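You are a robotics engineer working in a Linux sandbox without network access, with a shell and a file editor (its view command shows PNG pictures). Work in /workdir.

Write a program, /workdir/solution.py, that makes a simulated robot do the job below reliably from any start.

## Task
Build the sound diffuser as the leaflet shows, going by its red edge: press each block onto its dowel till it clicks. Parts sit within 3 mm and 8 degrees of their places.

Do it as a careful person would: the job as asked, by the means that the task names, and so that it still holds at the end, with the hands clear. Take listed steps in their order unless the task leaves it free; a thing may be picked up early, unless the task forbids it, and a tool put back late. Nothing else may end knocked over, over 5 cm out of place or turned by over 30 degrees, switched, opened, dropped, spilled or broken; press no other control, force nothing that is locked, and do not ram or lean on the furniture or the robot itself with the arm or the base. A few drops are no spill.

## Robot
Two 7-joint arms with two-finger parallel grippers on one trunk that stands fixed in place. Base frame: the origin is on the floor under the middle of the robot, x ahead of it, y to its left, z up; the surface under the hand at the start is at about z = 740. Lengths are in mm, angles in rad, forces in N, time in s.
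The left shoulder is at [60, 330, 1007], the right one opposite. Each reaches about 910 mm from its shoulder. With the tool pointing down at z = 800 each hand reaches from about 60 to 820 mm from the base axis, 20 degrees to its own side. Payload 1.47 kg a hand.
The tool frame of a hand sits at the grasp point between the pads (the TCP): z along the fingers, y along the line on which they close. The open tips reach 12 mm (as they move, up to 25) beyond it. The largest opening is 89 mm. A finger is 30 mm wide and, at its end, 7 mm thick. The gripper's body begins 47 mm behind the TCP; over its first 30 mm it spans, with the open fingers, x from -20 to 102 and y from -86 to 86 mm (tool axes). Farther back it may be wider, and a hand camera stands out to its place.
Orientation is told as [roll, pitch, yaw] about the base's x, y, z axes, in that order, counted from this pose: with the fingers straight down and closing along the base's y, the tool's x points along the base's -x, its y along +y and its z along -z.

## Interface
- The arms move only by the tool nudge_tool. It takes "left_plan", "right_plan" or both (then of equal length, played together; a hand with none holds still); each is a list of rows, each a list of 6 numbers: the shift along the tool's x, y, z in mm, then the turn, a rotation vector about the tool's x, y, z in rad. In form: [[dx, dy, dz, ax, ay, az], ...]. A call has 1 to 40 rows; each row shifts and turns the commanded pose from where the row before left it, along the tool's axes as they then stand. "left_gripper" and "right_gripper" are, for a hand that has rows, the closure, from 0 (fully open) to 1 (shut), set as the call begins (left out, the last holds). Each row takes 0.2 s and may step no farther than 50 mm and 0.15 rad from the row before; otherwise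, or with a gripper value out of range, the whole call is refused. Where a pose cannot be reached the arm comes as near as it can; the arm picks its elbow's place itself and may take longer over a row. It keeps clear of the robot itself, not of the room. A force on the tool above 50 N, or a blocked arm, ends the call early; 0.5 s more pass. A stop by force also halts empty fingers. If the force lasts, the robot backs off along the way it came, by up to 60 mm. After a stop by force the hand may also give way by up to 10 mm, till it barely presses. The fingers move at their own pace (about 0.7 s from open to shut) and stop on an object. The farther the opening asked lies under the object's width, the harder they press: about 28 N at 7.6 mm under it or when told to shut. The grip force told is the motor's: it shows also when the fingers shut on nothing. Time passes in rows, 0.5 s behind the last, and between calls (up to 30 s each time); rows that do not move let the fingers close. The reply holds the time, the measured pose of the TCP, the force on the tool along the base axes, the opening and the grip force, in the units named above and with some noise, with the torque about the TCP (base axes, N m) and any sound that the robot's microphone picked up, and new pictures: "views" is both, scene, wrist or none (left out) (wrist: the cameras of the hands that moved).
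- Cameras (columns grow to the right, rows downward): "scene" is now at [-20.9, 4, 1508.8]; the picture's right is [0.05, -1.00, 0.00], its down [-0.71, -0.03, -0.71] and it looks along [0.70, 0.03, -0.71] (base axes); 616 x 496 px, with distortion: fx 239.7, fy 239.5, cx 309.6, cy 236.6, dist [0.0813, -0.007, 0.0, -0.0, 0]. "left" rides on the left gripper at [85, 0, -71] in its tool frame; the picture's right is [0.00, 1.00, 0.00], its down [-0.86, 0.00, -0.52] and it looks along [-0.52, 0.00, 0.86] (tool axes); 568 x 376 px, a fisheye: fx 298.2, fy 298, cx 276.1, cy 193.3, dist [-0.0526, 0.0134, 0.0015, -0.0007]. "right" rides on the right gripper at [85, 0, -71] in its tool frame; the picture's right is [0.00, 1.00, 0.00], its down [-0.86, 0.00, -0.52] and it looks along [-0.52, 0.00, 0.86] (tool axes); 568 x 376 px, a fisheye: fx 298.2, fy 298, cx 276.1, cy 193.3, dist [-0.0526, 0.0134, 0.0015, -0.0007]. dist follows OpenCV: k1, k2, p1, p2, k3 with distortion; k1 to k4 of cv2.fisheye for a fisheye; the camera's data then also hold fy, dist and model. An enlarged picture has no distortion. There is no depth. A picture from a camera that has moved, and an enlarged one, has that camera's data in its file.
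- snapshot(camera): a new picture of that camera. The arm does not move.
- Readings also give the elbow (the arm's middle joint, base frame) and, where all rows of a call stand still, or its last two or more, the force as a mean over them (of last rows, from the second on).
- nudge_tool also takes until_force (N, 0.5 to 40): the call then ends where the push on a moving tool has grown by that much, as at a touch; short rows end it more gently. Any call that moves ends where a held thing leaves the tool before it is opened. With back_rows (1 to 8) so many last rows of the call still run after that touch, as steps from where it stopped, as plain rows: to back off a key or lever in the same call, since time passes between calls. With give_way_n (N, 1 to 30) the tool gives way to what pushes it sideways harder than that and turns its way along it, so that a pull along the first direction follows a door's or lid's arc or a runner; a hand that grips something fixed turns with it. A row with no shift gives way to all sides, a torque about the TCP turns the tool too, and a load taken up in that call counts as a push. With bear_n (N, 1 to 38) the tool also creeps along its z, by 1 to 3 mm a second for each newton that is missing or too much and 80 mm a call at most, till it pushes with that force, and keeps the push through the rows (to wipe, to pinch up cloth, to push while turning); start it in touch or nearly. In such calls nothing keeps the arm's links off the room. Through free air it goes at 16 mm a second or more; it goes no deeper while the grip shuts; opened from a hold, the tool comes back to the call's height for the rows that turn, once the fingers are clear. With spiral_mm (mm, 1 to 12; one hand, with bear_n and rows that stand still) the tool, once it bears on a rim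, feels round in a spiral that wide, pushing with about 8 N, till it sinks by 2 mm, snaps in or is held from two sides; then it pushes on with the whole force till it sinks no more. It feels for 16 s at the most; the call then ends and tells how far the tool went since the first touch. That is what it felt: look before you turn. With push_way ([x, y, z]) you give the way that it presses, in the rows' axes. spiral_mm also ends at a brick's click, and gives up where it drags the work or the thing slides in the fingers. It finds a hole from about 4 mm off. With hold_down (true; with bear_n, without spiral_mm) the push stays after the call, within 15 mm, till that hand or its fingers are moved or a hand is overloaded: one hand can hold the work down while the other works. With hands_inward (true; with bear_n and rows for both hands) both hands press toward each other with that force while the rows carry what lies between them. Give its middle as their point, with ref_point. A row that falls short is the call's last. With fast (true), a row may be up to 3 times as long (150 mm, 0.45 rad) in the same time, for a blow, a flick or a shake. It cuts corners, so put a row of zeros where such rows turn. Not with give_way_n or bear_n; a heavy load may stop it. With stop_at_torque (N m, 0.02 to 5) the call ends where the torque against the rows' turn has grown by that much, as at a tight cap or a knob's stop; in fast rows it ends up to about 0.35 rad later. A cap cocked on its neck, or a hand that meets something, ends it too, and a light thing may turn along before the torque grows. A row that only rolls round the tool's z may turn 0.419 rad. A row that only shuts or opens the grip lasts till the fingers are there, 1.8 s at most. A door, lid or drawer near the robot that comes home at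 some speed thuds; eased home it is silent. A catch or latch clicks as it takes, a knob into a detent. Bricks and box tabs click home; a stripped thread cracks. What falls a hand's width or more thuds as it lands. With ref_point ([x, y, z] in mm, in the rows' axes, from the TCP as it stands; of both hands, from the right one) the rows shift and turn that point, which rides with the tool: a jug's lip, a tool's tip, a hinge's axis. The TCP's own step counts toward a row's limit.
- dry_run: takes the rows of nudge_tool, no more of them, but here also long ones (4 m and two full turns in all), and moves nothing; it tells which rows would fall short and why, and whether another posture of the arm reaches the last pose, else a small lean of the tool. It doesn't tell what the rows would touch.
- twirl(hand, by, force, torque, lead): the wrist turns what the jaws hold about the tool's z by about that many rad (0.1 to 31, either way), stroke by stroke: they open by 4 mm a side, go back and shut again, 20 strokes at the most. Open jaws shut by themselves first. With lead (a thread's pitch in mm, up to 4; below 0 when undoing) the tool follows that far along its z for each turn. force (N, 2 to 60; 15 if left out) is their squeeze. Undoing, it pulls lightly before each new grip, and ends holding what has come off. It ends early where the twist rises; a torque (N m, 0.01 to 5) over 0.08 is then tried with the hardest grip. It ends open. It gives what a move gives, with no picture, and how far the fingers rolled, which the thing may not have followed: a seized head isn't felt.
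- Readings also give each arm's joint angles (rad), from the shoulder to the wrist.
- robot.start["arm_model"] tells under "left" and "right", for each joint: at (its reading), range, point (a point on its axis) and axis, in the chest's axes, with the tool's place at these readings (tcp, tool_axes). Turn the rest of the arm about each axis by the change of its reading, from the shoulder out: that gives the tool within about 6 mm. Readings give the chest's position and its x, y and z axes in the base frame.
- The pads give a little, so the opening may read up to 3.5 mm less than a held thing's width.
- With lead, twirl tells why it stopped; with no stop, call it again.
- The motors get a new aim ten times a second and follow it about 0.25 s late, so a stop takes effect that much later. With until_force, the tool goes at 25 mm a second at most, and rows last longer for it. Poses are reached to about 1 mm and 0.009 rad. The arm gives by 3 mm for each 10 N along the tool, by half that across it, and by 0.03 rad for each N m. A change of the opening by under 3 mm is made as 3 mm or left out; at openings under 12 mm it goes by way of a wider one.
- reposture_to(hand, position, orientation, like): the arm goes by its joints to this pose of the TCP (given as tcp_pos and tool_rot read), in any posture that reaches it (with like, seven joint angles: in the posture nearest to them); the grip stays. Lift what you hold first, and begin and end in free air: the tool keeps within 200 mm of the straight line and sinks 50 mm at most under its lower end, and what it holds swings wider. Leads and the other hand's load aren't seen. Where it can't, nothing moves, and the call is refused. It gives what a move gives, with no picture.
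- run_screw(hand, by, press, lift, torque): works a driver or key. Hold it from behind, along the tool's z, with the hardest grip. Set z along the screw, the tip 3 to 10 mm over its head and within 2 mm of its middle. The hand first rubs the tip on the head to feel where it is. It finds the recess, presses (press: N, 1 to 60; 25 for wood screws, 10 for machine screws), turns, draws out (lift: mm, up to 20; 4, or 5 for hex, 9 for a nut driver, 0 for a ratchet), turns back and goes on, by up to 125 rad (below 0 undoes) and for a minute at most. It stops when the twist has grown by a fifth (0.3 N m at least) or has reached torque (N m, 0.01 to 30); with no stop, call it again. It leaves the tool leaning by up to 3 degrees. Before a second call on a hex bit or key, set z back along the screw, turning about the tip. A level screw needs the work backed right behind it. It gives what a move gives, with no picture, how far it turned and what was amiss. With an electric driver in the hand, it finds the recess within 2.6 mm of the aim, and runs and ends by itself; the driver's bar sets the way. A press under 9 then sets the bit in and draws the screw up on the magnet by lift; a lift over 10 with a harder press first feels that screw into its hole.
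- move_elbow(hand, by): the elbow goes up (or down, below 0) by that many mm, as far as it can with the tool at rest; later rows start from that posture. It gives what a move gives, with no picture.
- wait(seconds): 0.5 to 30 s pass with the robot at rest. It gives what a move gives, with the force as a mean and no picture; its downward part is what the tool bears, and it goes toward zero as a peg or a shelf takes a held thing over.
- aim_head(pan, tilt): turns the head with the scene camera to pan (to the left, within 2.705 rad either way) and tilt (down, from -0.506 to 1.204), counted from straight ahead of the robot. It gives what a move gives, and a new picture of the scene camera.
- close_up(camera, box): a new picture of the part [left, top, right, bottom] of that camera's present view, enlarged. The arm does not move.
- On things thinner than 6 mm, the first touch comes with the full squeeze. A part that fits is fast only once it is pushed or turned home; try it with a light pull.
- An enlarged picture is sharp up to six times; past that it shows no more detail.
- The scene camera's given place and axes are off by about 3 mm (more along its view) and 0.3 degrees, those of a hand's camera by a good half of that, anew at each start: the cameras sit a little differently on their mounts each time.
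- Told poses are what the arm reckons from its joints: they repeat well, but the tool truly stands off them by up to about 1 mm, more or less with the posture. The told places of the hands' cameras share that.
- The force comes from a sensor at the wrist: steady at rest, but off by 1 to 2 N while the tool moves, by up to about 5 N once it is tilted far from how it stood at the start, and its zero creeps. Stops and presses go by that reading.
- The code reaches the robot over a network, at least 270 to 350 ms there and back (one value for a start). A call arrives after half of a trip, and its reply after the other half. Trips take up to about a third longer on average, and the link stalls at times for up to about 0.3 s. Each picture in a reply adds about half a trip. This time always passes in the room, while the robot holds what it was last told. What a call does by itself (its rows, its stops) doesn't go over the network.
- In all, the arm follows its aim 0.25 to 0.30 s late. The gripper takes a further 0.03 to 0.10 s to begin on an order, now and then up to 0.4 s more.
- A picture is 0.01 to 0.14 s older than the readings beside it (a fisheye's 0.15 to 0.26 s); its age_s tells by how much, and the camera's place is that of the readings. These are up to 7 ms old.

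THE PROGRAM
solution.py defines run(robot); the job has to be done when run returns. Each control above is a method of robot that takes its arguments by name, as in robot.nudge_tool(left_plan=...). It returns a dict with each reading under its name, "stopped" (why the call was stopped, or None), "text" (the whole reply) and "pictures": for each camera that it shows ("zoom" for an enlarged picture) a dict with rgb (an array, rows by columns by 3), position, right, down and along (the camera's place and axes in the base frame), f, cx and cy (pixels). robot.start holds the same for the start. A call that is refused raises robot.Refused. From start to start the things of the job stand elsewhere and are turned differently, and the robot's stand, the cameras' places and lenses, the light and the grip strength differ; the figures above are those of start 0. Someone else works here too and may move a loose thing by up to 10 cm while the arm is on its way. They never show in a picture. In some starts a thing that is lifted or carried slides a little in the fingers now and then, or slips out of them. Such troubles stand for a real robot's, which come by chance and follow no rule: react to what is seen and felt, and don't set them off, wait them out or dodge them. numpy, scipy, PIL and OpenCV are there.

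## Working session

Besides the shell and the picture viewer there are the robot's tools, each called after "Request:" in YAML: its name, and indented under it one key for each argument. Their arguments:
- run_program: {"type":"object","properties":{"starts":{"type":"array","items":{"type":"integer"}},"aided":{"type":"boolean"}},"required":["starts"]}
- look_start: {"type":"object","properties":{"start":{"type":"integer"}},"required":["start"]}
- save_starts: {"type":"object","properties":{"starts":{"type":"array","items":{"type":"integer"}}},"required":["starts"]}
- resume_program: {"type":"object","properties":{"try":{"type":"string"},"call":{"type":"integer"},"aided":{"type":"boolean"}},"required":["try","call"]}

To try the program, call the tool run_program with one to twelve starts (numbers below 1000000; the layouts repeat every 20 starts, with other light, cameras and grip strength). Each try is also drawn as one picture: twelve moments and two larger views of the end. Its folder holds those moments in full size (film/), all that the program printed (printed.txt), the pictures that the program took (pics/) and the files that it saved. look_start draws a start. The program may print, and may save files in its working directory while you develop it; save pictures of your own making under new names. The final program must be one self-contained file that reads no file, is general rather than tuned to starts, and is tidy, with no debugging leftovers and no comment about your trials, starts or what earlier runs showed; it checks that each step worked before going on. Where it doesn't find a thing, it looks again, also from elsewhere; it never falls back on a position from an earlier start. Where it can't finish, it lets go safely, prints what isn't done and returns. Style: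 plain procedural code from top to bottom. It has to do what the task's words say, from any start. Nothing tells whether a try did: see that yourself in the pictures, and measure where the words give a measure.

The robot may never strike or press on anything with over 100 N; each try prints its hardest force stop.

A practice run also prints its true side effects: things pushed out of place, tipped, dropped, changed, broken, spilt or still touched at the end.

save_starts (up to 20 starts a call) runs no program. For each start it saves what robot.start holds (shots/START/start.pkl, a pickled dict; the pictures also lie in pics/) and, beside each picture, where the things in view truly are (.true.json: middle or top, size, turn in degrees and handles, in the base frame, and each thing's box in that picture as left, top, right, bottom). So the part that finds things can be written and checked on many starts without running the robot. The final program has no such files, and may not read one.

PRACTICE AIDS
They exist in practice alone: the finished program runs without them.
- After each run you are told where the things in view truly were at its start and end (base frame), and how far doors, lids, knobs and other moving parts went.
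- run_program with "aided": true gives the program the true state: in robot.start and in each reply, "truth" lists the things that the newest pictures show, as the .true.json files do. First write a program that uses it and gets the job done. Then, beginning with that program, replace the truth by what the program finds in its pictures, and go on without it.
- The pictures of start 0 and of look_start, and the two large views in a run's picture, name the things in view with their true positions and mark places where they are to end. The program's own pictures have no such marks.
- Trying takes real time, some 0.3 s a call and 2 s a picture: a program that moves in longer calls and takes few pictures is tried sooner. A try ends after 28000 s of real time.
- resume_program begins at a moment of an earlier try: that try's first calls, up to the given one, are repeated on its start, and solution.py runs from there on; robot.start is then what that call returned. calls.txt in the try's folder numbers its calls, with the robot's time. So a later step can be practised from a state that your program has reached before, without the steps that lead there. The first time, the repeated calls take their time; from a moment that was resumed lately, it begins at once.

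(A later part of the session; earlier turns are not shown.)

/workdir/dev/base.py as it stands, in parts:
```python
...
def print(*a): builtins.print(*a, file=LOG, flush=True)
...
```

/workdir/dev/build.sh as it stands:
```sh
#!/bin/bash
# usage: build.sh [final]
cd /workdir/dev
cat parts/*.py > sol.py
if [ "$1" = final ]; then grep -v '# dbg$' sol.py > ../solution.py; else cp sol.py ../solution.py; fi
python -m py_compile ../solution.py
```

Request:
run_program:
  starts: [62,65,68]

```text
start 62: the program ran to its end; ended at 1339 s after 742 calls; force stops 0; side effects: none; picture: runs/026_start62/film.png
truly, at the start (base frame, mm): diffuser backing panel middle [616.0, -100.0, 765.0], turned -90.0 degrees; tall diffuser block middle [820.0, 18.0, 771.0], turned 11.0 degrees; tall diffuser block middle [790.0, -265.0, 771.0], turned 81.0 degrees; tall diffuser block middle [782.0, 112.0, 771.0], turned -92.0 degrees; tall diffuser block middle [779.0, -351.0, 771.0], turned -73.0 degrees; high diffuser block middle [703.0, 68.0, 771.0], turned -69.0 degrees; high diffuser block middle [703.0, -271.0, 771.0], turned -90.0 degrees; high diffuser block middle [684.0, 132.0, 792.0], turned -90.0 degrees; high diffuser block middle [684.0, -332.0, 792.0], turned -90.0 degrees; low diffuser block middle [678.0, -449.0, 771.0], turned 156.0 degrees; low diffuser block middle [684.0, 204.0, 779.0], turned -90.0 degrees; low diffuser block middle [609.0, 60.0, 779.0], turned -90.0 degrees; low diffuser block middle [609.0, -260.0, 779.0], turned -90.0 degrees; short diffuser block middle [589.0, 123.0, 767.0], turned 81.0 degrees; short diffuser block middle [597.0, -384.0, 767.0], turned -99.0 degrees; short diffuser block middle [631.0, 264.0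, 767.0], turned -131.0 degrees
truly, at the end (base frame, mm): diffuser backing panel middle [614.0, -103.0, 765.0], turned -91.0 degrees; tall diffuser block middle [583.0, -141.0, 823.0], turned -91.0 degrees; tall diffuser block middle [660.0, -182.0, 823.0], turned -91.0 degrees; tall diffuser block middle [623.0, -103.0, 823.0], turned 89.0 degrees; tall diffuser block middle [663.0, -65.0, 823.0], turned -91.0 degrees; high diffuser block middle [621.0, -181.0, 810.0], turned -1.0 degrees; high diffuser block middle [661.0, -143.0, 810.0], turned 89.0 degrees; high diffuser block middle [586.0, -24.0, 810.0], turned -91.0 degrees; high diffuser block middle [664.0, -26.0, 810.0], turned -91.0 degrees; low diffuser block middle [582.0, -180.0, 798.0], turned -91.0 degrees; low diffuser block middle [585.0, -63.0, 798.0], turned -1.0 degrees; low diffuser block middle [625.0, -25.0, 798.0], turned -91.0 degrees; low diffuser block middle [662.0, -104.0, 798.0], turned -91.0 degrees; short diffuser block middle [584.0, -102.0, 785.0], turned 89.0 degrees; short diffuser block middle [624.0, -64.0, 785.0], turned -91.0 degrees
[0, 0, 0, 0]

start 65: the program ran to its end; ended at 5160 s after 1960 calls; force stops 0; side effects: w block13 is still touched; picture: runs/026_start65/film.png
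truly, at the start (base frame, mm): diffuser backing panel middle [618.0, 61.0, 765.0], turned -91.0 degrees; tall diffuser block middle [763.0, 219.0, 804.0], turned -91.0 degrees; tall diffuser block middle [738.0, -112.0, 771.0], turned -98.0 degrees; tall diffuser block middle [792.0, 318.0, 771.0], turned 76.0 degrees; tall diffuser block middle [777.0, -173.0, 771.0], turned -144.0 degrees; high diffuser block middle [688.0, 220.0, 792.0], turned -91.0 degrees; high diffuser block middle [683.0, -100.0, 792.0], turned -91.0 degrees; high diffuser block middle [680.0, 319.0, 771.0], turned 45.0 degrees; high diffuser block middle [682.0, -172.0, 792.0], turned -91.0 degrees; low diffuser block middle [630.0, -257.0, 771.0], turned -69.0 degrees; low diffuser block middle [699.0, 403.0, 771.0], turned 125.0 degrees; low diffuser block middle [613.0, 221.0, 779.0], turned -91.0 degrees; low diffuser block middle [608.0, -99.0, 779.0], turned -91.0 degrees; short diffuser block middle [565.0, 287.0, 767.0], turned 167.0 degrees; short diffuser block middle [585.0, -190.0, 767.0], turned -39.0 degrees; short diffuser block middle [589.0, 366.0, 767.0], turned -25.0 degrees
truly, at the end (base frame, mm): diffuser backing panel middle [629.0, 69.0, 765.0], turned -94.0 degrees; tall diffuser block middle [671.0, -12.0, 823.0], turned -93.0 degrees; tall diffuser block middle [679.0, 105.0, 823.0], turned -3.0 degrees; tall diffuser block middle [793.0, 320.0, 771.0], turned 82.0 degrees; tall diffuser block middle [323.0, 592.0, 1000.0], turned 46.0 degrees; high diffuser block middle [681.0, 144.0, 810.0], turned -93.0 degrees; high diffuser block middle [674.0, 27.0, 810.0], turned 177.0 degrees; high diffuser block middle [603.0, 149.0, 810.0], turned 87.0 degrees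; high diffuser block middle [632.0, -9.0, 810.0], turned -94.0 degrees; low diffuser block middle [601.0, 110.0, 798.0], turned -3.0 degrees; low diffuser block middle [642.0, 146.0, 798.0], turned 87.0 degrees; low diffuser block middle [593.0, -7.0, 798.0], turned -94.0 degrees; low diffuser block middle [676.0, 66.0, 798.0], turned 86.0 degrees; short diffuser block middle [635.0, 30.0, 785.0], turned 177.0 degrees; short diffuser block middle [617.0, 70.0, 789.0], turned 2.0 degrees; short diffuser block middle [640.0, 107.0, 785.0], turned -3.0 degrees
Looking again: a short block is not where it was
Looking again: the fingers did not close on a block
Looking again: the fingers did not close on a block
Looking again: the fingers did not close on a block
Looking again: the fingers did not close on a block
Looking again: a block did not go onto its dowel
Looking again: a block did not go onto its dowel
Looking again: a block did not go onto its dowel
Looking again: a block did not go onto its dowel
Looking again: a block did not go onto its dowel
Looking again: no hand gets at a short block
Looking again: no hand gets at a short block
Looking again: no hand gets at a short block
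Looking again: no hand gets at a short block
Looking again: no hand gets at a short block
Looking again: a block did not go onto its dowel
Looking again: a block did not go onto its dowel
Looking again: a block did not go onto its dowel
Looking again: a block did not go onto its dowel
Looking again: a block did not go onto its dowel
[1, 0, 0, 2]

start 68: the program ran to its end; ended at 1713 s after 992 calls; force stops 0; side effects: none; picture: runs/026_start68/film.png
truly, at the start (base frame, mm): diffuser backing panel middle [608.0, -141.0, 765.0], turned -89.0 degrees; tall diffuser block middle [800.0, -55.0, 771.0], turned 31.0 degrees; tall diffuser block middle [731.0, -193.0, 771.0], turned -99.0 degrees; tall diffuser block middle [734.0, 52.0, 771.0], turned -117.0 degrees; tall diffuser block middle [756.0, -369.0, 804.0], turned -89.0 degrees; high diffuser block middle [671.0, 21.0, 792.0], turned -89.0 degrees; high diffuser block middle [687.0, -301.0, 771.0], turned 148.0 degrees; high diffuser block middle [651.0, 78.0, 771.0], turned 160.0 degrees; high diffuser block middle [681.0, -371.0, 792.0], turned -89.0 degrees; low diffuser block middle [652.0, -458.0, 771.0], turned 162.0 degrees; low diffuser block middle [681.0, 151.0, 771.0], turned 97.0 degrees; low diffuser block middle [566.0, 5.0, 771.0], turned 76.0 degrees; low diffuser block middle [604.0, -301.0, 779.0], turned -89.0 degrees; short diffuser block middle [581.0, 67.0, 767.0], turned 105.0 degrees; short diffuser block middle [606.0, -373.0, 767.0], turned -89.0 degrees; short diffuser block middle [598.0, 188.0, 767.0], turned 93.0 degrees
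truly, at the end (base frame, mm): diffuser backing panel middle [608.0, -141.0, 765.0], turned -89.0 degrees; tall diffuser block middle [616.0, -141.0, 823.0], turned -88.0 degrees; tall diffuser block middle [657.0, -218.0, 823.0], turned -89.0 degrees; tall diffuser block middle [578.0, -181.0, 823.0], turned -89.0 degrees; tall diffuser block middle [654.0, -101.0, 823.0], turned -89.0 degrees; high diffuser block middle [656.0, -179.0, 810.0], turned -88.0 degrees; high diffuser block middle [618.0, -219.0, 810.0], turned -179.0 degrees; high diffuser block middle [575.0, -64.0, 810.0], turned 1.0 degrees; high diffuser block middle [653.0, -62.0, 810.0], turned -89.0 degrees; low diffuser block middle [579.0, -220.0, 798.0], turned -89.0 degrees; low diffuser block middle [576.0, -103.0, 798.0], turned 91.0 degrees; low diffuser block middle [614.0, -63.0, 798.0], turned -89.0 degrees; short diffuser block middle [577.0, -142.0, 785.0], turned 92.0 degrees; short diffuser block middle [615.0, -102.0, 785.0], turned 92.0 degrees
Looking again: a block slipped out of the fingers
Looking again: a block slipped out of the fingers
[0, 0, 0, 0]
```

```bash
cd /workdir/dev; ./build.sh; for d in ../runs/026_start*; do echo == $d; grep -E "DROP|TROUBLE|MOVE . \[ ?(8[3-9]|9)" $d/log.txt | cut -c1-140 | head -14; done
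```

```text
== ../runs/026_start62
70 DROP behind 0 [ 879.7 -201.   825. ] [ 0.56  0.   -0.83]
92 DROP behind 3 [ 879.7 -391.   825. ] [ 0.56  0.   -0.83]
311 MOVE 0 [ 903 -208  755] [-0.  0.  1.]  stand  right 3.1 tilt 40 lean 0 end 40 room 8.4 open 56 None cpu 0.1
1000 MOVE 3 [ 930 -386  758] [-0.8 -0.6 -0. ]  lay  right 6.6 tilt 53 lean 0 end 0 room 4.8 open 56 None cpu 0.8
1006 MOVE 3 [ 927 -384  758] [-0.8 -0.6 -0. ]  lay  right 5.0 tilt 43 lean 0 end 0 room 7.1 open 56 None cpu 0.9
== ../runs/026_start65
60 DROP unreachable
94 DROP behind 0 [ 877.7 -231.   825. ] [ 0.56  0.   -0.83]
294 MOVE 0 [ 898 -235  755] [ 0. -0.  1.]  dowel  right 11.8 tilt 32 lean -12 end 30 room 9.4 open 64 (0, 2) cpu 0.1
362 TROUBLE a short block is not where it was
517 TROUBLE the fingers did not close on a block
656 TROUBLE the fingers did not close on a block
757 TROUBLE the fingers did not close on a block
854 TROUBLE the fingers did not close on a block
1860 TROUBLE a block did not go onto its dowel
2197 TROUBLE a block did not go onto its dowel
2520 TROUBLE a block did not go onto its dowel
2810 TROUBLE a block did not go onto its dowel
3098 TROUBLE a block did not go onto its dowel
3205 TROUBLE no hand gets at a short block
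== ../runs/026_start68
65 DROP behind 0 [ 868. -240.  825.] [ 0.56  0.   -0.83]
86 TROUBLE driver the right hand was stopped: stopped in row 1 (right hand): the force on the tool changed by as much as was asked; the comm
295 MOVE 0 [ 893 -241  755] [-0.  0.  1.]  stand  right 4.1 tilt 40 lean 0 end 40 room 6.5 open 56 None cpu 1.2
496 TROUBLE a block slipped out of the fingers
1193 TROUBLE a block slipped out of the fingers
```

```bash
cd /workdir/dev; grep -v travel ../runs/026_start65/log.txt | awk '$1>=290 && $1<=1000' | sed -E 's/(survey.{0,40}cpu [0-9]+ [0-9]+).*( 0:[0-9,*-]+).*/\1 \2/' | cut -c1-150
```

```text
293    top 26 [ 2.3 -0.3 -0.7] [-0.5  0.6  2.2] ['snap']
294 MOVE 0 [ 898 -235  755] [ 0. -0.  1.]  dowel  right 11.8 tilt 32 lean -12 end 30 room 9.4 open 64 (0, 2) cpu 0.1
305    refresh [ 1.  -1.4 -3.5] 0.8 0.77 0.006
305    refresh [0.1 0.7 4.1] 0.62 0.7 0.054
305    refresh [2.3 1.9 4.1] 0.58 0.72 0.025
305    hole 0 up 0.007737425 0.0068493905
315    grip ODD [ 0.09 -1.46  0.22] [-0.197] 0.73 39.4
320    grip ODD [-15.9  -0.8  -0.6] [0.001] 0.85 39.4
320    panel [-1.7 -0.3 -3.2] [-0.002] 0.84
325    lowered to 20.9 [0, 0, 0, 0] [-0.3  0.1 20.9] [-0.4  0.   0.6]
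333      reply: stopped in row 2 (right hand): it sank and bears again, or is held from two sides; the commanded pose is now the measured one ['the ri
333    FELT -3.3 [ 6.3 -0.3] [0.6 0.7 1.3] []
335    pushed -3.5 [ 6.4 -0.6] [0.3 0.  0.4] []
335    grip [0. 0. 0.] [0.] 0.74 37.8
348    PUSH RAN OUT 20.8
350    top NO CLICK 26 [-16.5  -7.3 -24.7] [ 0.  -0.4  0.2] []
354    top NO CLICK 36 [-16.1  -5.4 -26.6] [-4.2 -1.8  5. ] []
356 MOVE 0 [586  61 785] [0. 0. 1.] known dowel  right 2.6 tilt 0 lean 0 end 0 room 3.5 open 56 (0, 2) cpu 0.7
362    refresh [-0.18  0.83 -0.56] 0.52 0.5 0.28
362    refresh [4.5 2.7 3.6] 0.36 0.49 0.254
362    refresh [ 4.5 -1.2  4.2] 0.42 0.49 0.277
362 TROUBLE a short block is not where it was
392 survey [617.9  59.  770. ] 0.64 cpu 20 15  0:610,59,791*
472 survey [617.3  59.  770. ] 0.64 cpu 30 15  0:609,58,791*
472 MOVE 0 [610  58 792] [-1.  -0.   0.3]  lay aside right 11.4 tilt 35 lean -12 end 0 room 4.3 open 79 None cpu 2.6
511    refresh [ 0.17 -0.56 -1.75] 0.82 0.74 0.003
517 TROUBLE the fingers did not close on a block
546 survey [617.9  58.9 770. ] 0.65 cpu 17 15  0:610,58,790*
623 survey [618.2  58.6 770. ] 0.67 cpu 10 15  0:611,57,791*
623 MOVE 0 [612  58 792] [-1.  -0.   0.2]  lay aside left 6.9 tilt 12 lean 12 end 0 room 7.2 open 86 None cpu 3.5
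650    refresh [-0.33  1.48  0.41] 1.0 0.74 0.0
656 TROUBLE the fingers did not close on a block
718 survey [619.   58.5 770. ] 0.66 cpu 18 15  0:607,57,788*
718 MOVE 0 [608  57 788] [-1.  -0.1  0. ]  lay aside left 9.5 tilt 15 lean 12 end 0 room 2.1 open 79 None cpu 3.2
751    refresh [0.22 0.9  0.85] 0.9 0.7 0.0
757 TROUBLE the fingers did not close on a block
820 survey [622.1  57.5 770. ] 0.63 cpu 15 15  0:610,56,788*
820 MOVE 0 [611  57 789] [-1.  -0.1  0. ]  lay aside left 8.8 tilt 15 lean -12 end 0 room 2.4 open 79 None cpu 2.9
847    refresh [1.8 3.2 0.5] 0.97 0.76 0.007
854 TROUBLE the fingers did not close on a block
880 survey [623.3  59.5 770. ] 0.65 cpu 21 15  0:612,59,787*
962 survey [624.3  59.1 770. ] 0.65 cpu 9 15  0:612,58,789*
962 MOVE 1 [ 416 -331  768] [-0.  0.  1.]  dowel  right 0.99 tilt 10 lean 0 end 10 room 9.0 open 56 (2, 2) cpu 2.4
981    refresh [-2.5  1.8 -1.6] 1.0 0.83 0.011
981    hole 1 up 0.012832444 0.02109697
990    grip [-0.44  0.08  0.44] [-0.011] 0.99 37.8
998    grip [-0.97  1.76  0.73] [0.] 0.99 37.8
998    panel [ 3.7  2.4 -1.6] [0.008] 0.94
```

```bash
cd /workdir/dev; grep -v travel ../runs/026_start65/log.txt | tail -22 | cut -c1-150; grep survey ../runs/026_start65/log.txt | awk '{printf "%s: ", $1; for(i=1;i<=NF;i++) if ($i ~ /^0:/) printf "%s ", $i; print ""}' | head -16 | tr '\n' '|'
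```

```text
5039    lowered to 38.6 [30, 30, 55, 0] [ 0.2  0.5 38.6] [ 1.   0.1 -1. ]
5056      reply: None ['the left tool went since the first touch: [0.5, 1.8, -1.0]']
5056    FELT 37.7 [1.  2.2] [-0.5 -0.4  7.5] []
5074      reply: None ['the left tool went since the first touch: [-2.1, -1.0, -0.2]']
5074    FELT 37.5 [-0.42  1.48] [3.2 0.9 4.8] []
5091      reply: None ['the left tool went since the first touch: [-2.4, -0.2, -0.3]']
5091    FELT 37.5 [-2.9  0.5] [ 2.9 -1.1  6.2] []
5091    grip [-3.   0.1 -1.1] [-0.084] 0.96 37.8
5091    NOT ON 38.3
5093    grip [ 0.24  0.54 -0.36] [-0.003] 0.98 37.8
5093    panel [-0.19 -0.17  1.87] [-0.001] 0.93
5099    lowered to 38.2 [30, 30, 55, 0] [ 0.1 -0.3 38.2] [ 0.6  0.2 -0.3]
5116      reply: None ['the left tool went since the first touch: [1.6, 2.7, -1.2]']
5116    FELT 36.8 [2.2 1.8] [0.7 0.9 6.6] []
5133      reply: None ['the left tool went since the first touch: [-0.9, 2.0, -0.6]']
5133    FELT 36.1 [1.7 4.3] [0.9 0.4 7.1] []
5150      reply: None ['the left tool went since the first touch: [-1.4, 0.4, -0.1]']
5150    FELT 36.0 [0.6 3.9] [ 0.1 -2.9  7.7] []
5150    grip [-3.8 -0.5 -2.4] [-0.104] 0.93 37.8
5150    NOT ON 37.9
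5152    grip [0.27 0.16 0.41] [-0.001] 1.0 37.8
5152 TROUBLE a block did not go onto its dowel
40: 0:564,286,766 0:583,-190,767 0:588,366,766 |127: 0:564,286,766 0:589,366,767 |193: 0:563,287,767 0:588,366,766 0:897,-234,755 |392: 0:610,59,791* |472: 0:609,58,791* |546: 0:610,58,790* |623: 0:611,57,791* |718: 0:607,57,788* |820: 0:610,56,788* |880: 0:612,59,787* |962: 0:612,58,789* |1903: 0:611,61,789* |1980: 0:612,61,789* |2233: 0:612,62,790* |2302: 0:613,62,789* |2593: 0:613,64,789* |
```

```bash
cd /workdir/dev; cat > t_stats.py <<'E'
import glob,re,numpy as np
num=r'-?\d+\.?\d*(?:e-?\d+)?'
rows=[]
for f in sorted(glob.glob('../runs/0[12][0-9]_start*/log.txt')):
    if f.split('/')[2][:3] not in('013','014','019','020','021','025','026'): continue
    L=[l.rstrip() for l in open(f) if 'travel' not in l and 'reply' not in l]
    for i,l in enumerate(L):
        if 'lowered to' in l and ' panel ' in L[i-1] and ' grip' in L[i-2]:
            g=re.findall(num,L[i-2]); share,width=float(g[-2]),float(g[-1])
            n=re.findall(num,l); h=float(n[1]); rims=[float(x) for x in n[2:6]]
            j=i+1; last=None; out='?'
            while j<len(L) and 'MOVE' not in L[j] and 'lowered' not in L[j]:
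                if 'pushed' in L[j] or 'FELT' in L[j]: last=[float(x) for x in re.findall(num,L[j])[1:4]]
                if "'snap'" in L[j] and out=='?': out='ok'
                if 'NO CLICK 36' in L[j]: out='noclick'
                if 'NOT ON' in L[j]: out='noton'
                if 'TROUBLE' in L[j] and out=='?': out='trouble'
                j+=1
            rows.append((f.split('/')[2],l.split()[0],share,width,h,rims,last,out))
print(len(rows))
ok=[r for r in rows if r[7]=='ok']
print('ok',len(ok),'share',np.percentile([r[2] for r in ok],[0,1,3,10,50]),'width',np.percentile([r[3] for r in ok],[0,1,50,99,100]))
la=np.array([r[6] for r in ok if r[6]]); print('end h',np.percentile(la[:,0],[0,1,50,99,100]),'off',np.percentile(np.hypot(la[:,1],la[:,2]),[50,90,99,100]))
print('odd touch, ok:',[(r[4],r[5]) for r in ok if r[4]>13 and min(abs(r[4]-t) for t in r[5])>4])
print('far off, ok:',[(r[0],r[1],r[6]) for r in ok if r[6] and (np.hypot(*r[6][1:])>3.5 or r[6][0]<-2.5)])
for r in rows:
    if r[7]!='ok' and not(r[0]=='026_start65' and int(r[1])>1000): print(r)
E
python t_stats.py | cut -c1-900
```

```text
625
ok 529 share [0.88 0.92 0.94 0.96 1.  ] width [23.4 24.  37.9 38.2 38.4]
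end h [-3.7   -2.216  1.     2.872  5.   ] off [0.59059292 1.48252269 4.42578653 6.42028037]
odd touch, ok: [(20.7, [0.0, 0.0, 0.0, 0.0]), (50.0, [55.0, 0.0, 55.0, 0.0]), (19.3, [0.0, 0.0, 0.0, 0.0])]
far off, ok: [('014_start17', '328', [0.35, -3.8, 0.1]), ('014_start8', '165', [5.0, -4.1, -1.7]), ('020_start35', '1154', [-3.7, -2.4, 0.0]), ('020_start36', '399', [0.276, -4.5, -0.3]), ('020_start36', '1095', [0.8, -5.2, 0.0]), ('020_start42', '1104', [-0.243, 5.2, -1.8]), ('020_start52', '598', [-0.69, -3.2, -3.0]), ('020_start64', '194', [2.2, 4.3, -0.9]), ('025_start67', '482', [1.2, -2.4, -3.8]), ('025_start67', '911', [-2.7, -1.1, -2.9]), ('025_start71', '820', [1.43, -3.1, -1.9]), ('025_start71', '1149', [-2.9, -1.31, -0.36]), ('026_start62', '293', [0.42, 0.9, -3.4]), ('026_start62', '486', [1.32, -3.5, -0.1]), ('026_start62', '854', [1.4, -5.1, -3.9])]
('013_start22', '409', 38.0, 27.9, 5.8, [55.0, 0.0, 55.0, 0.0], [4.5, -0.21, -0.3], 'noton')
('013_start22', '891', 38.0, 28.0, 5.8, [30.0, 30.0, 55.0, 30.0], [0.61, -0.12, -0.48], 'noton')
('013_start29', '94', 38.1, 26.9, 8.2, [0.0, 0.0, 0.0, 0.0], [2.6, -1.08, -1.77], 'noton')
('013_start38', '1244', 37.9, 26.4, 5.2, [0.0, 80.0, 0.0, 80.0], [0.73, -0.29, -0.4], 'noton')
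('013_start38', '1256', 37.9, 27.3, 9.6, [0.0, 80.0, 0.0, 80.0], [4.4, -0.63, -0.6], 'noton')
('013_start38', '1267', 37.9, 27.5, 3.5, [0.0, 80.0, 0.0, 80.0], [3.4, -0.39, -0.46], 'noton')
('013_start38', '1376', 37.9, 26.7, 2.3, [0.0, 80.0, 0.0, 80.0], [0.41, -0.6, 0.14], 'noton')
('013_start38', '1387', 37.9, 26.5, 2.6, [0.0, 80.0, 0.0, 80.0], [1.34, -0.79, 0.52], 'noton')
('014_start14', '1919', 38.1, 28.0, 1.72, [55.0, 80.0, 0.0, 30.0], [1.72, 0.41, 0.52], 'trouble')
('014_start14', '2037', 38.1, 27.4, 2.1, [55.0, 80.0, 0.0, 30.0], [1.44, 0.01, 0.34], 'noton')
('014_start14', '2049', 38.1, 27.5, 3.3, [55.0, 80.0, 0.0, 30.0], [3.2, 0.51, 0.47], 'trouble')
('014_start14', '2166', 38.1, 27.7, 6.6, [55.0, 80.0, 0.0, 30.0], [1.28, 0.248, 0.039], 'trouble')
('014_start14', '2258', 38.1, 27.9, 1.64, [55.0, 80.0, 0.0, 30.0], [1.55, 0.47, 0.35], 'noton')
('014_start15', '941', 38.1, 26.9, 38.8, [0.0, 0.0, 30.0, 0.0], [28.3, -0.83, -1.83], 'noton')
('014_start15', '991', 38.1, 26.4, 30.3, [0.0, 0.0, 30.0, 0.0], [28.9, 0.8, -3.0], 'noton')
('014_start15', '1048', 38.1, 26.7, 29.4, [0.0, 0.0, 30.0, 0.0], [28.4, -2.7, 7.1], 'noton')
('014_start15', '1213', 38.1, 26.9, 29.6, [0.0, 0.0, 30.0, 0.0], [28.6, -7.3, 4.2], 'noton')
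('014_start15', '1262', 38.1, 26.8, 29.2, [0.0, 0.0, 30.0, 0.0], [27.7, -4.3, -0.4], 'noton')
('014_start15', '1319', 38.1, 27.1, 29.2, [0.0, 0.0, 30.0, 0.0], [27.6, -2.0, -1.8], 'noton')
('014_start15', '1456', 38.1, 26.6, 29.8, [0.0, 0.0, 30.0, 0.0], [28.9, -0.39, -0.45], 'noton')
('014_start15', '1513', 38.1, 26.6, 30.0, [0.0, 0.0, 30.0, 0.0], [29.2, 0.9, -3.4], 'noton')
('014_start15', '1571', 38.1, 26.8, 29.5, [0.0, 0.0, 30.0, 0.0], [28.7, -0.24, -1.21], 'noton')
('014_start15', '1708', 38.1, 26.9, 30.0, [0.0, 0.0, 30.0, 0.0], [28.9, -6.4, 0.6], 'noton')
('014_start15', '1765', 38.1, 26.7, 29.0, [0.0, 0.0, 30.0, 0.0], [27.8, 2.0, -2.9], 'noton')
('014_start15', '1822', 38.1, 27.5, 29.2, [0.0, 0.0, 30.0, 0.0], [27.8, -4.7, -0.7], 'noton')
('014_start15', '4421', 38.1, 26.9, 1.99, [0.0, 30.0, 105.0, 0.0], [0.59, -0.35, -0.11], 'trouble')
('014_start17', '133', 37.9, 27.5, 6.7, [0.0, 0.0, 0.0, 0.0], [1.5, -0.91, 1.05], 'noton')
('014_start17', '1179', 37.9, 28.1, 26.9, [30.0, 30.0, 55.0, 30.0], [0.45, 0.62, 0.3], 'noton')
('014_start3', '961', 38.0, 27.9, 5.4, [30.0, 30.0, 55.0, 30.0], [0.42, 0.41, -0.45], 'noton')
('014_start4', '811', 38.0, 23.9, 55.7, [55.0, 0.0, 55.0, 0.0], [52.8, 4.2, 2.8], 'noton')
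('014_start4', '1646', 38.0, 24.1, 80.5, [55.0, 80.0, 0.0, 30.0], [-1.52, 0.23, -0.79], 'noton')
('014_start4', '1694', 38.0, 23.0, 82.0, [55.0, 80.0, 0.0, 30.0], [47.3, 2.0, -1.8], 'noton')
('014_start4', '1744', 38.0, 23.8, 81.9, [55.0, 80.0, 0.0, 30.0], [28.1, -6.8, 1.3], 'noton')
('014_start4', '1904', 38.0, 24.3, 80.8, [55.0, 80.0, 0.0, 30.0], [4.2, -0.39, -1.91], 'noton')
('014_start4', '1952', 38.0, 23.2, 82.2, [55.0, 80.0, 0.0, 30.0], [48.4, -0.7, -4.1], 'noton')
('014_start4', '2004', 38.0, 23.4, 81.8, [55.0, 80.0, 0.0, 30.0], [51.9, -4.8, 6.3], 'noton')
('014_start4', '2140', 38.0, 24.1, 80.0, [55.0, 80.0, 0.0, 30.0], [46.6, 2.1, -6.8], 'noton')
('014_start4', '2192', 38.0, 23.3, 81.9, [55.0, 80.0, 0.0, 30.0], [46.9, 1.2, -3.5], 'noton')
('014_start4', '2244', 38.0, 23.6, 82.4, [55.0, 80.0, 0.0, 30.0], [47.8, 1.2, -5.0], 'noton')
('014_start4', '2376', 38.0, 23.6, 79.5, [55.0, 80.0, 0.0, 30.0], [46.0, 2.4, -4.8], 'noton')
('014_start4', '2427', 38.0, 23.9, 81.4, [55.0, 80.0, 0.0, 30.0], [51.5, -1.7, -4.1], 'noton')
('014_start4', '2476', 38.0, 23.5, 80.8, [55.0, 80.0, 0.0, 30.0], [46.4, 1.17, -1.5], 'noton')
('014_start4', '2947', 38.0, 23.6, 79.9, [55.0, 80.0, 0.0, 30.0], [46.7, -3.7, 1.2], 'noton')
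('014_start4', '2996', 38.0, 23.9, 82.4, [55.0, 80.0, 0.0, 30.0], [48.4, -2.2, 2.5], 'noton')
('014_start4', '3048', 38.0, 23.8, 81.7, [55.0, 80.0, 0.0, 30.0], [46.7, 0.22, 0.86], 'noton')
('014_start4', '3200', 38.0, 23.8, 80.9, [55.0, 80.0, 0.0, 30.0], [47.1, -1.33, -0.67], 'noton')
('014_start4', '3249', 38.0, 23.7, 80.8, [55.0, 80.0, 0.0, 30.0], [26.5, -9.3, 1.9], 'noton')
('014_start4', '3304', 38.0, 23.4, 80.8, [55.0, 80.0, 0.0, 30.0], [49.8, -1.0, -5.4], 'noton')
('014_start4', '3464', 38.0, 24.1, 80.7, [55.0, 80.0, 0.0, 30.0], [0.271, -1.44, -1.93], 'noton')
('014_start4', '3486', 38.0, 23.6, 82.1, [55.0, 80.0, 0.0, 30.0], [50.0, 2.9, -3.3], 'noton')
('014_start4', '3537', 38.0, 23.5, 81.0, [55.0, 80.0, 0.0, 30.0], [50.3, -0.7, -3.2], 'noton')
('014_start4', '3671', 38.0, 23.9, 80.1, [55.0, 80.0, 0.0, 30.0], [49.5, -1.8, -2.5], 'noton')
('014_start4', '3719', 38.0, 23.9, 80.4, [55.0, 80.0, 0.0, 30.0], [49.8, -0.6, -6.5], 'noton')
('014_start4', '3769', 38.0, 23.9, 80.8, [55.0, 80.0, 0.0, 30.0], [49.6, 2.4, -5.0], 'noton')
('014_start4', '3903', 38.0, 24.1, 80.2, [55.0, 80.0, 0.0, 30.0], [49.4, 0.4, -7.0], 'noton')
('014_start4', '3954', 38.0, 23.6, 80.9, [55.0, 80.0, 0.0, 30.0], [48.9, -0.07, 0.99], 'noton')
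('014_start4', '4007', 38.0, 24.2, 81.0, [55.0, 80.0, 0.0, 30.0], [51.0, 0.6, -3.3], 'noton')
('014_start5', '1937', 38.1, 27.7, 5.9, [55.0, 30.0, 30.0, 0.0], [4.5, 0.53, 0.0], 'noton')
('014_start5', '1949', 38.1, 27.6, 0.78, [55.0, 30.0, 30.0, 0.0], [0.58, -0.07, 0.56], 'noton')
('020_start36', '1002', 0.98, 38.1, 2.0, [55.0, 80.0, 0.0, 30.0], [1.0, -0.203, -0.054], 'noton')
('020_start42', '551', 0.98, 38.0, 5.3, [55.0, 0.0, 55.0, 0.0], [4.3, -0.38, -0.14], 'noton')
('020_start59', '672', 0.98, 38.1, 2.4, [0.0, 55.0, 0.0, 30.0], [0.75, 0.68, 0.27], 'noclick')
('020_start64', '608', 0.98, 37.9, 5.5, [0.0, 0.0, 0.0, 55.0], [3.9, 1.17, 0.2], 'noton')
('025_start71', '881', 0.99, 38.0, 5.3, [0.0, 0.0, 0.0, 55.0], [4.4, 0.33, 0.22], 'noton')
('026_start65', '325', 0.85, 39.4, 20.9, [0.0, 0.0, 0.0, 0.0], [-3.5, 6.4, -0.6], 'noclick')
('026_start68', '1104', 0.97, 38.2, 5.7, [55.0, 0.0, 55.0, 0.0], [4.4, 0.077, 0.154], 'noton')
```

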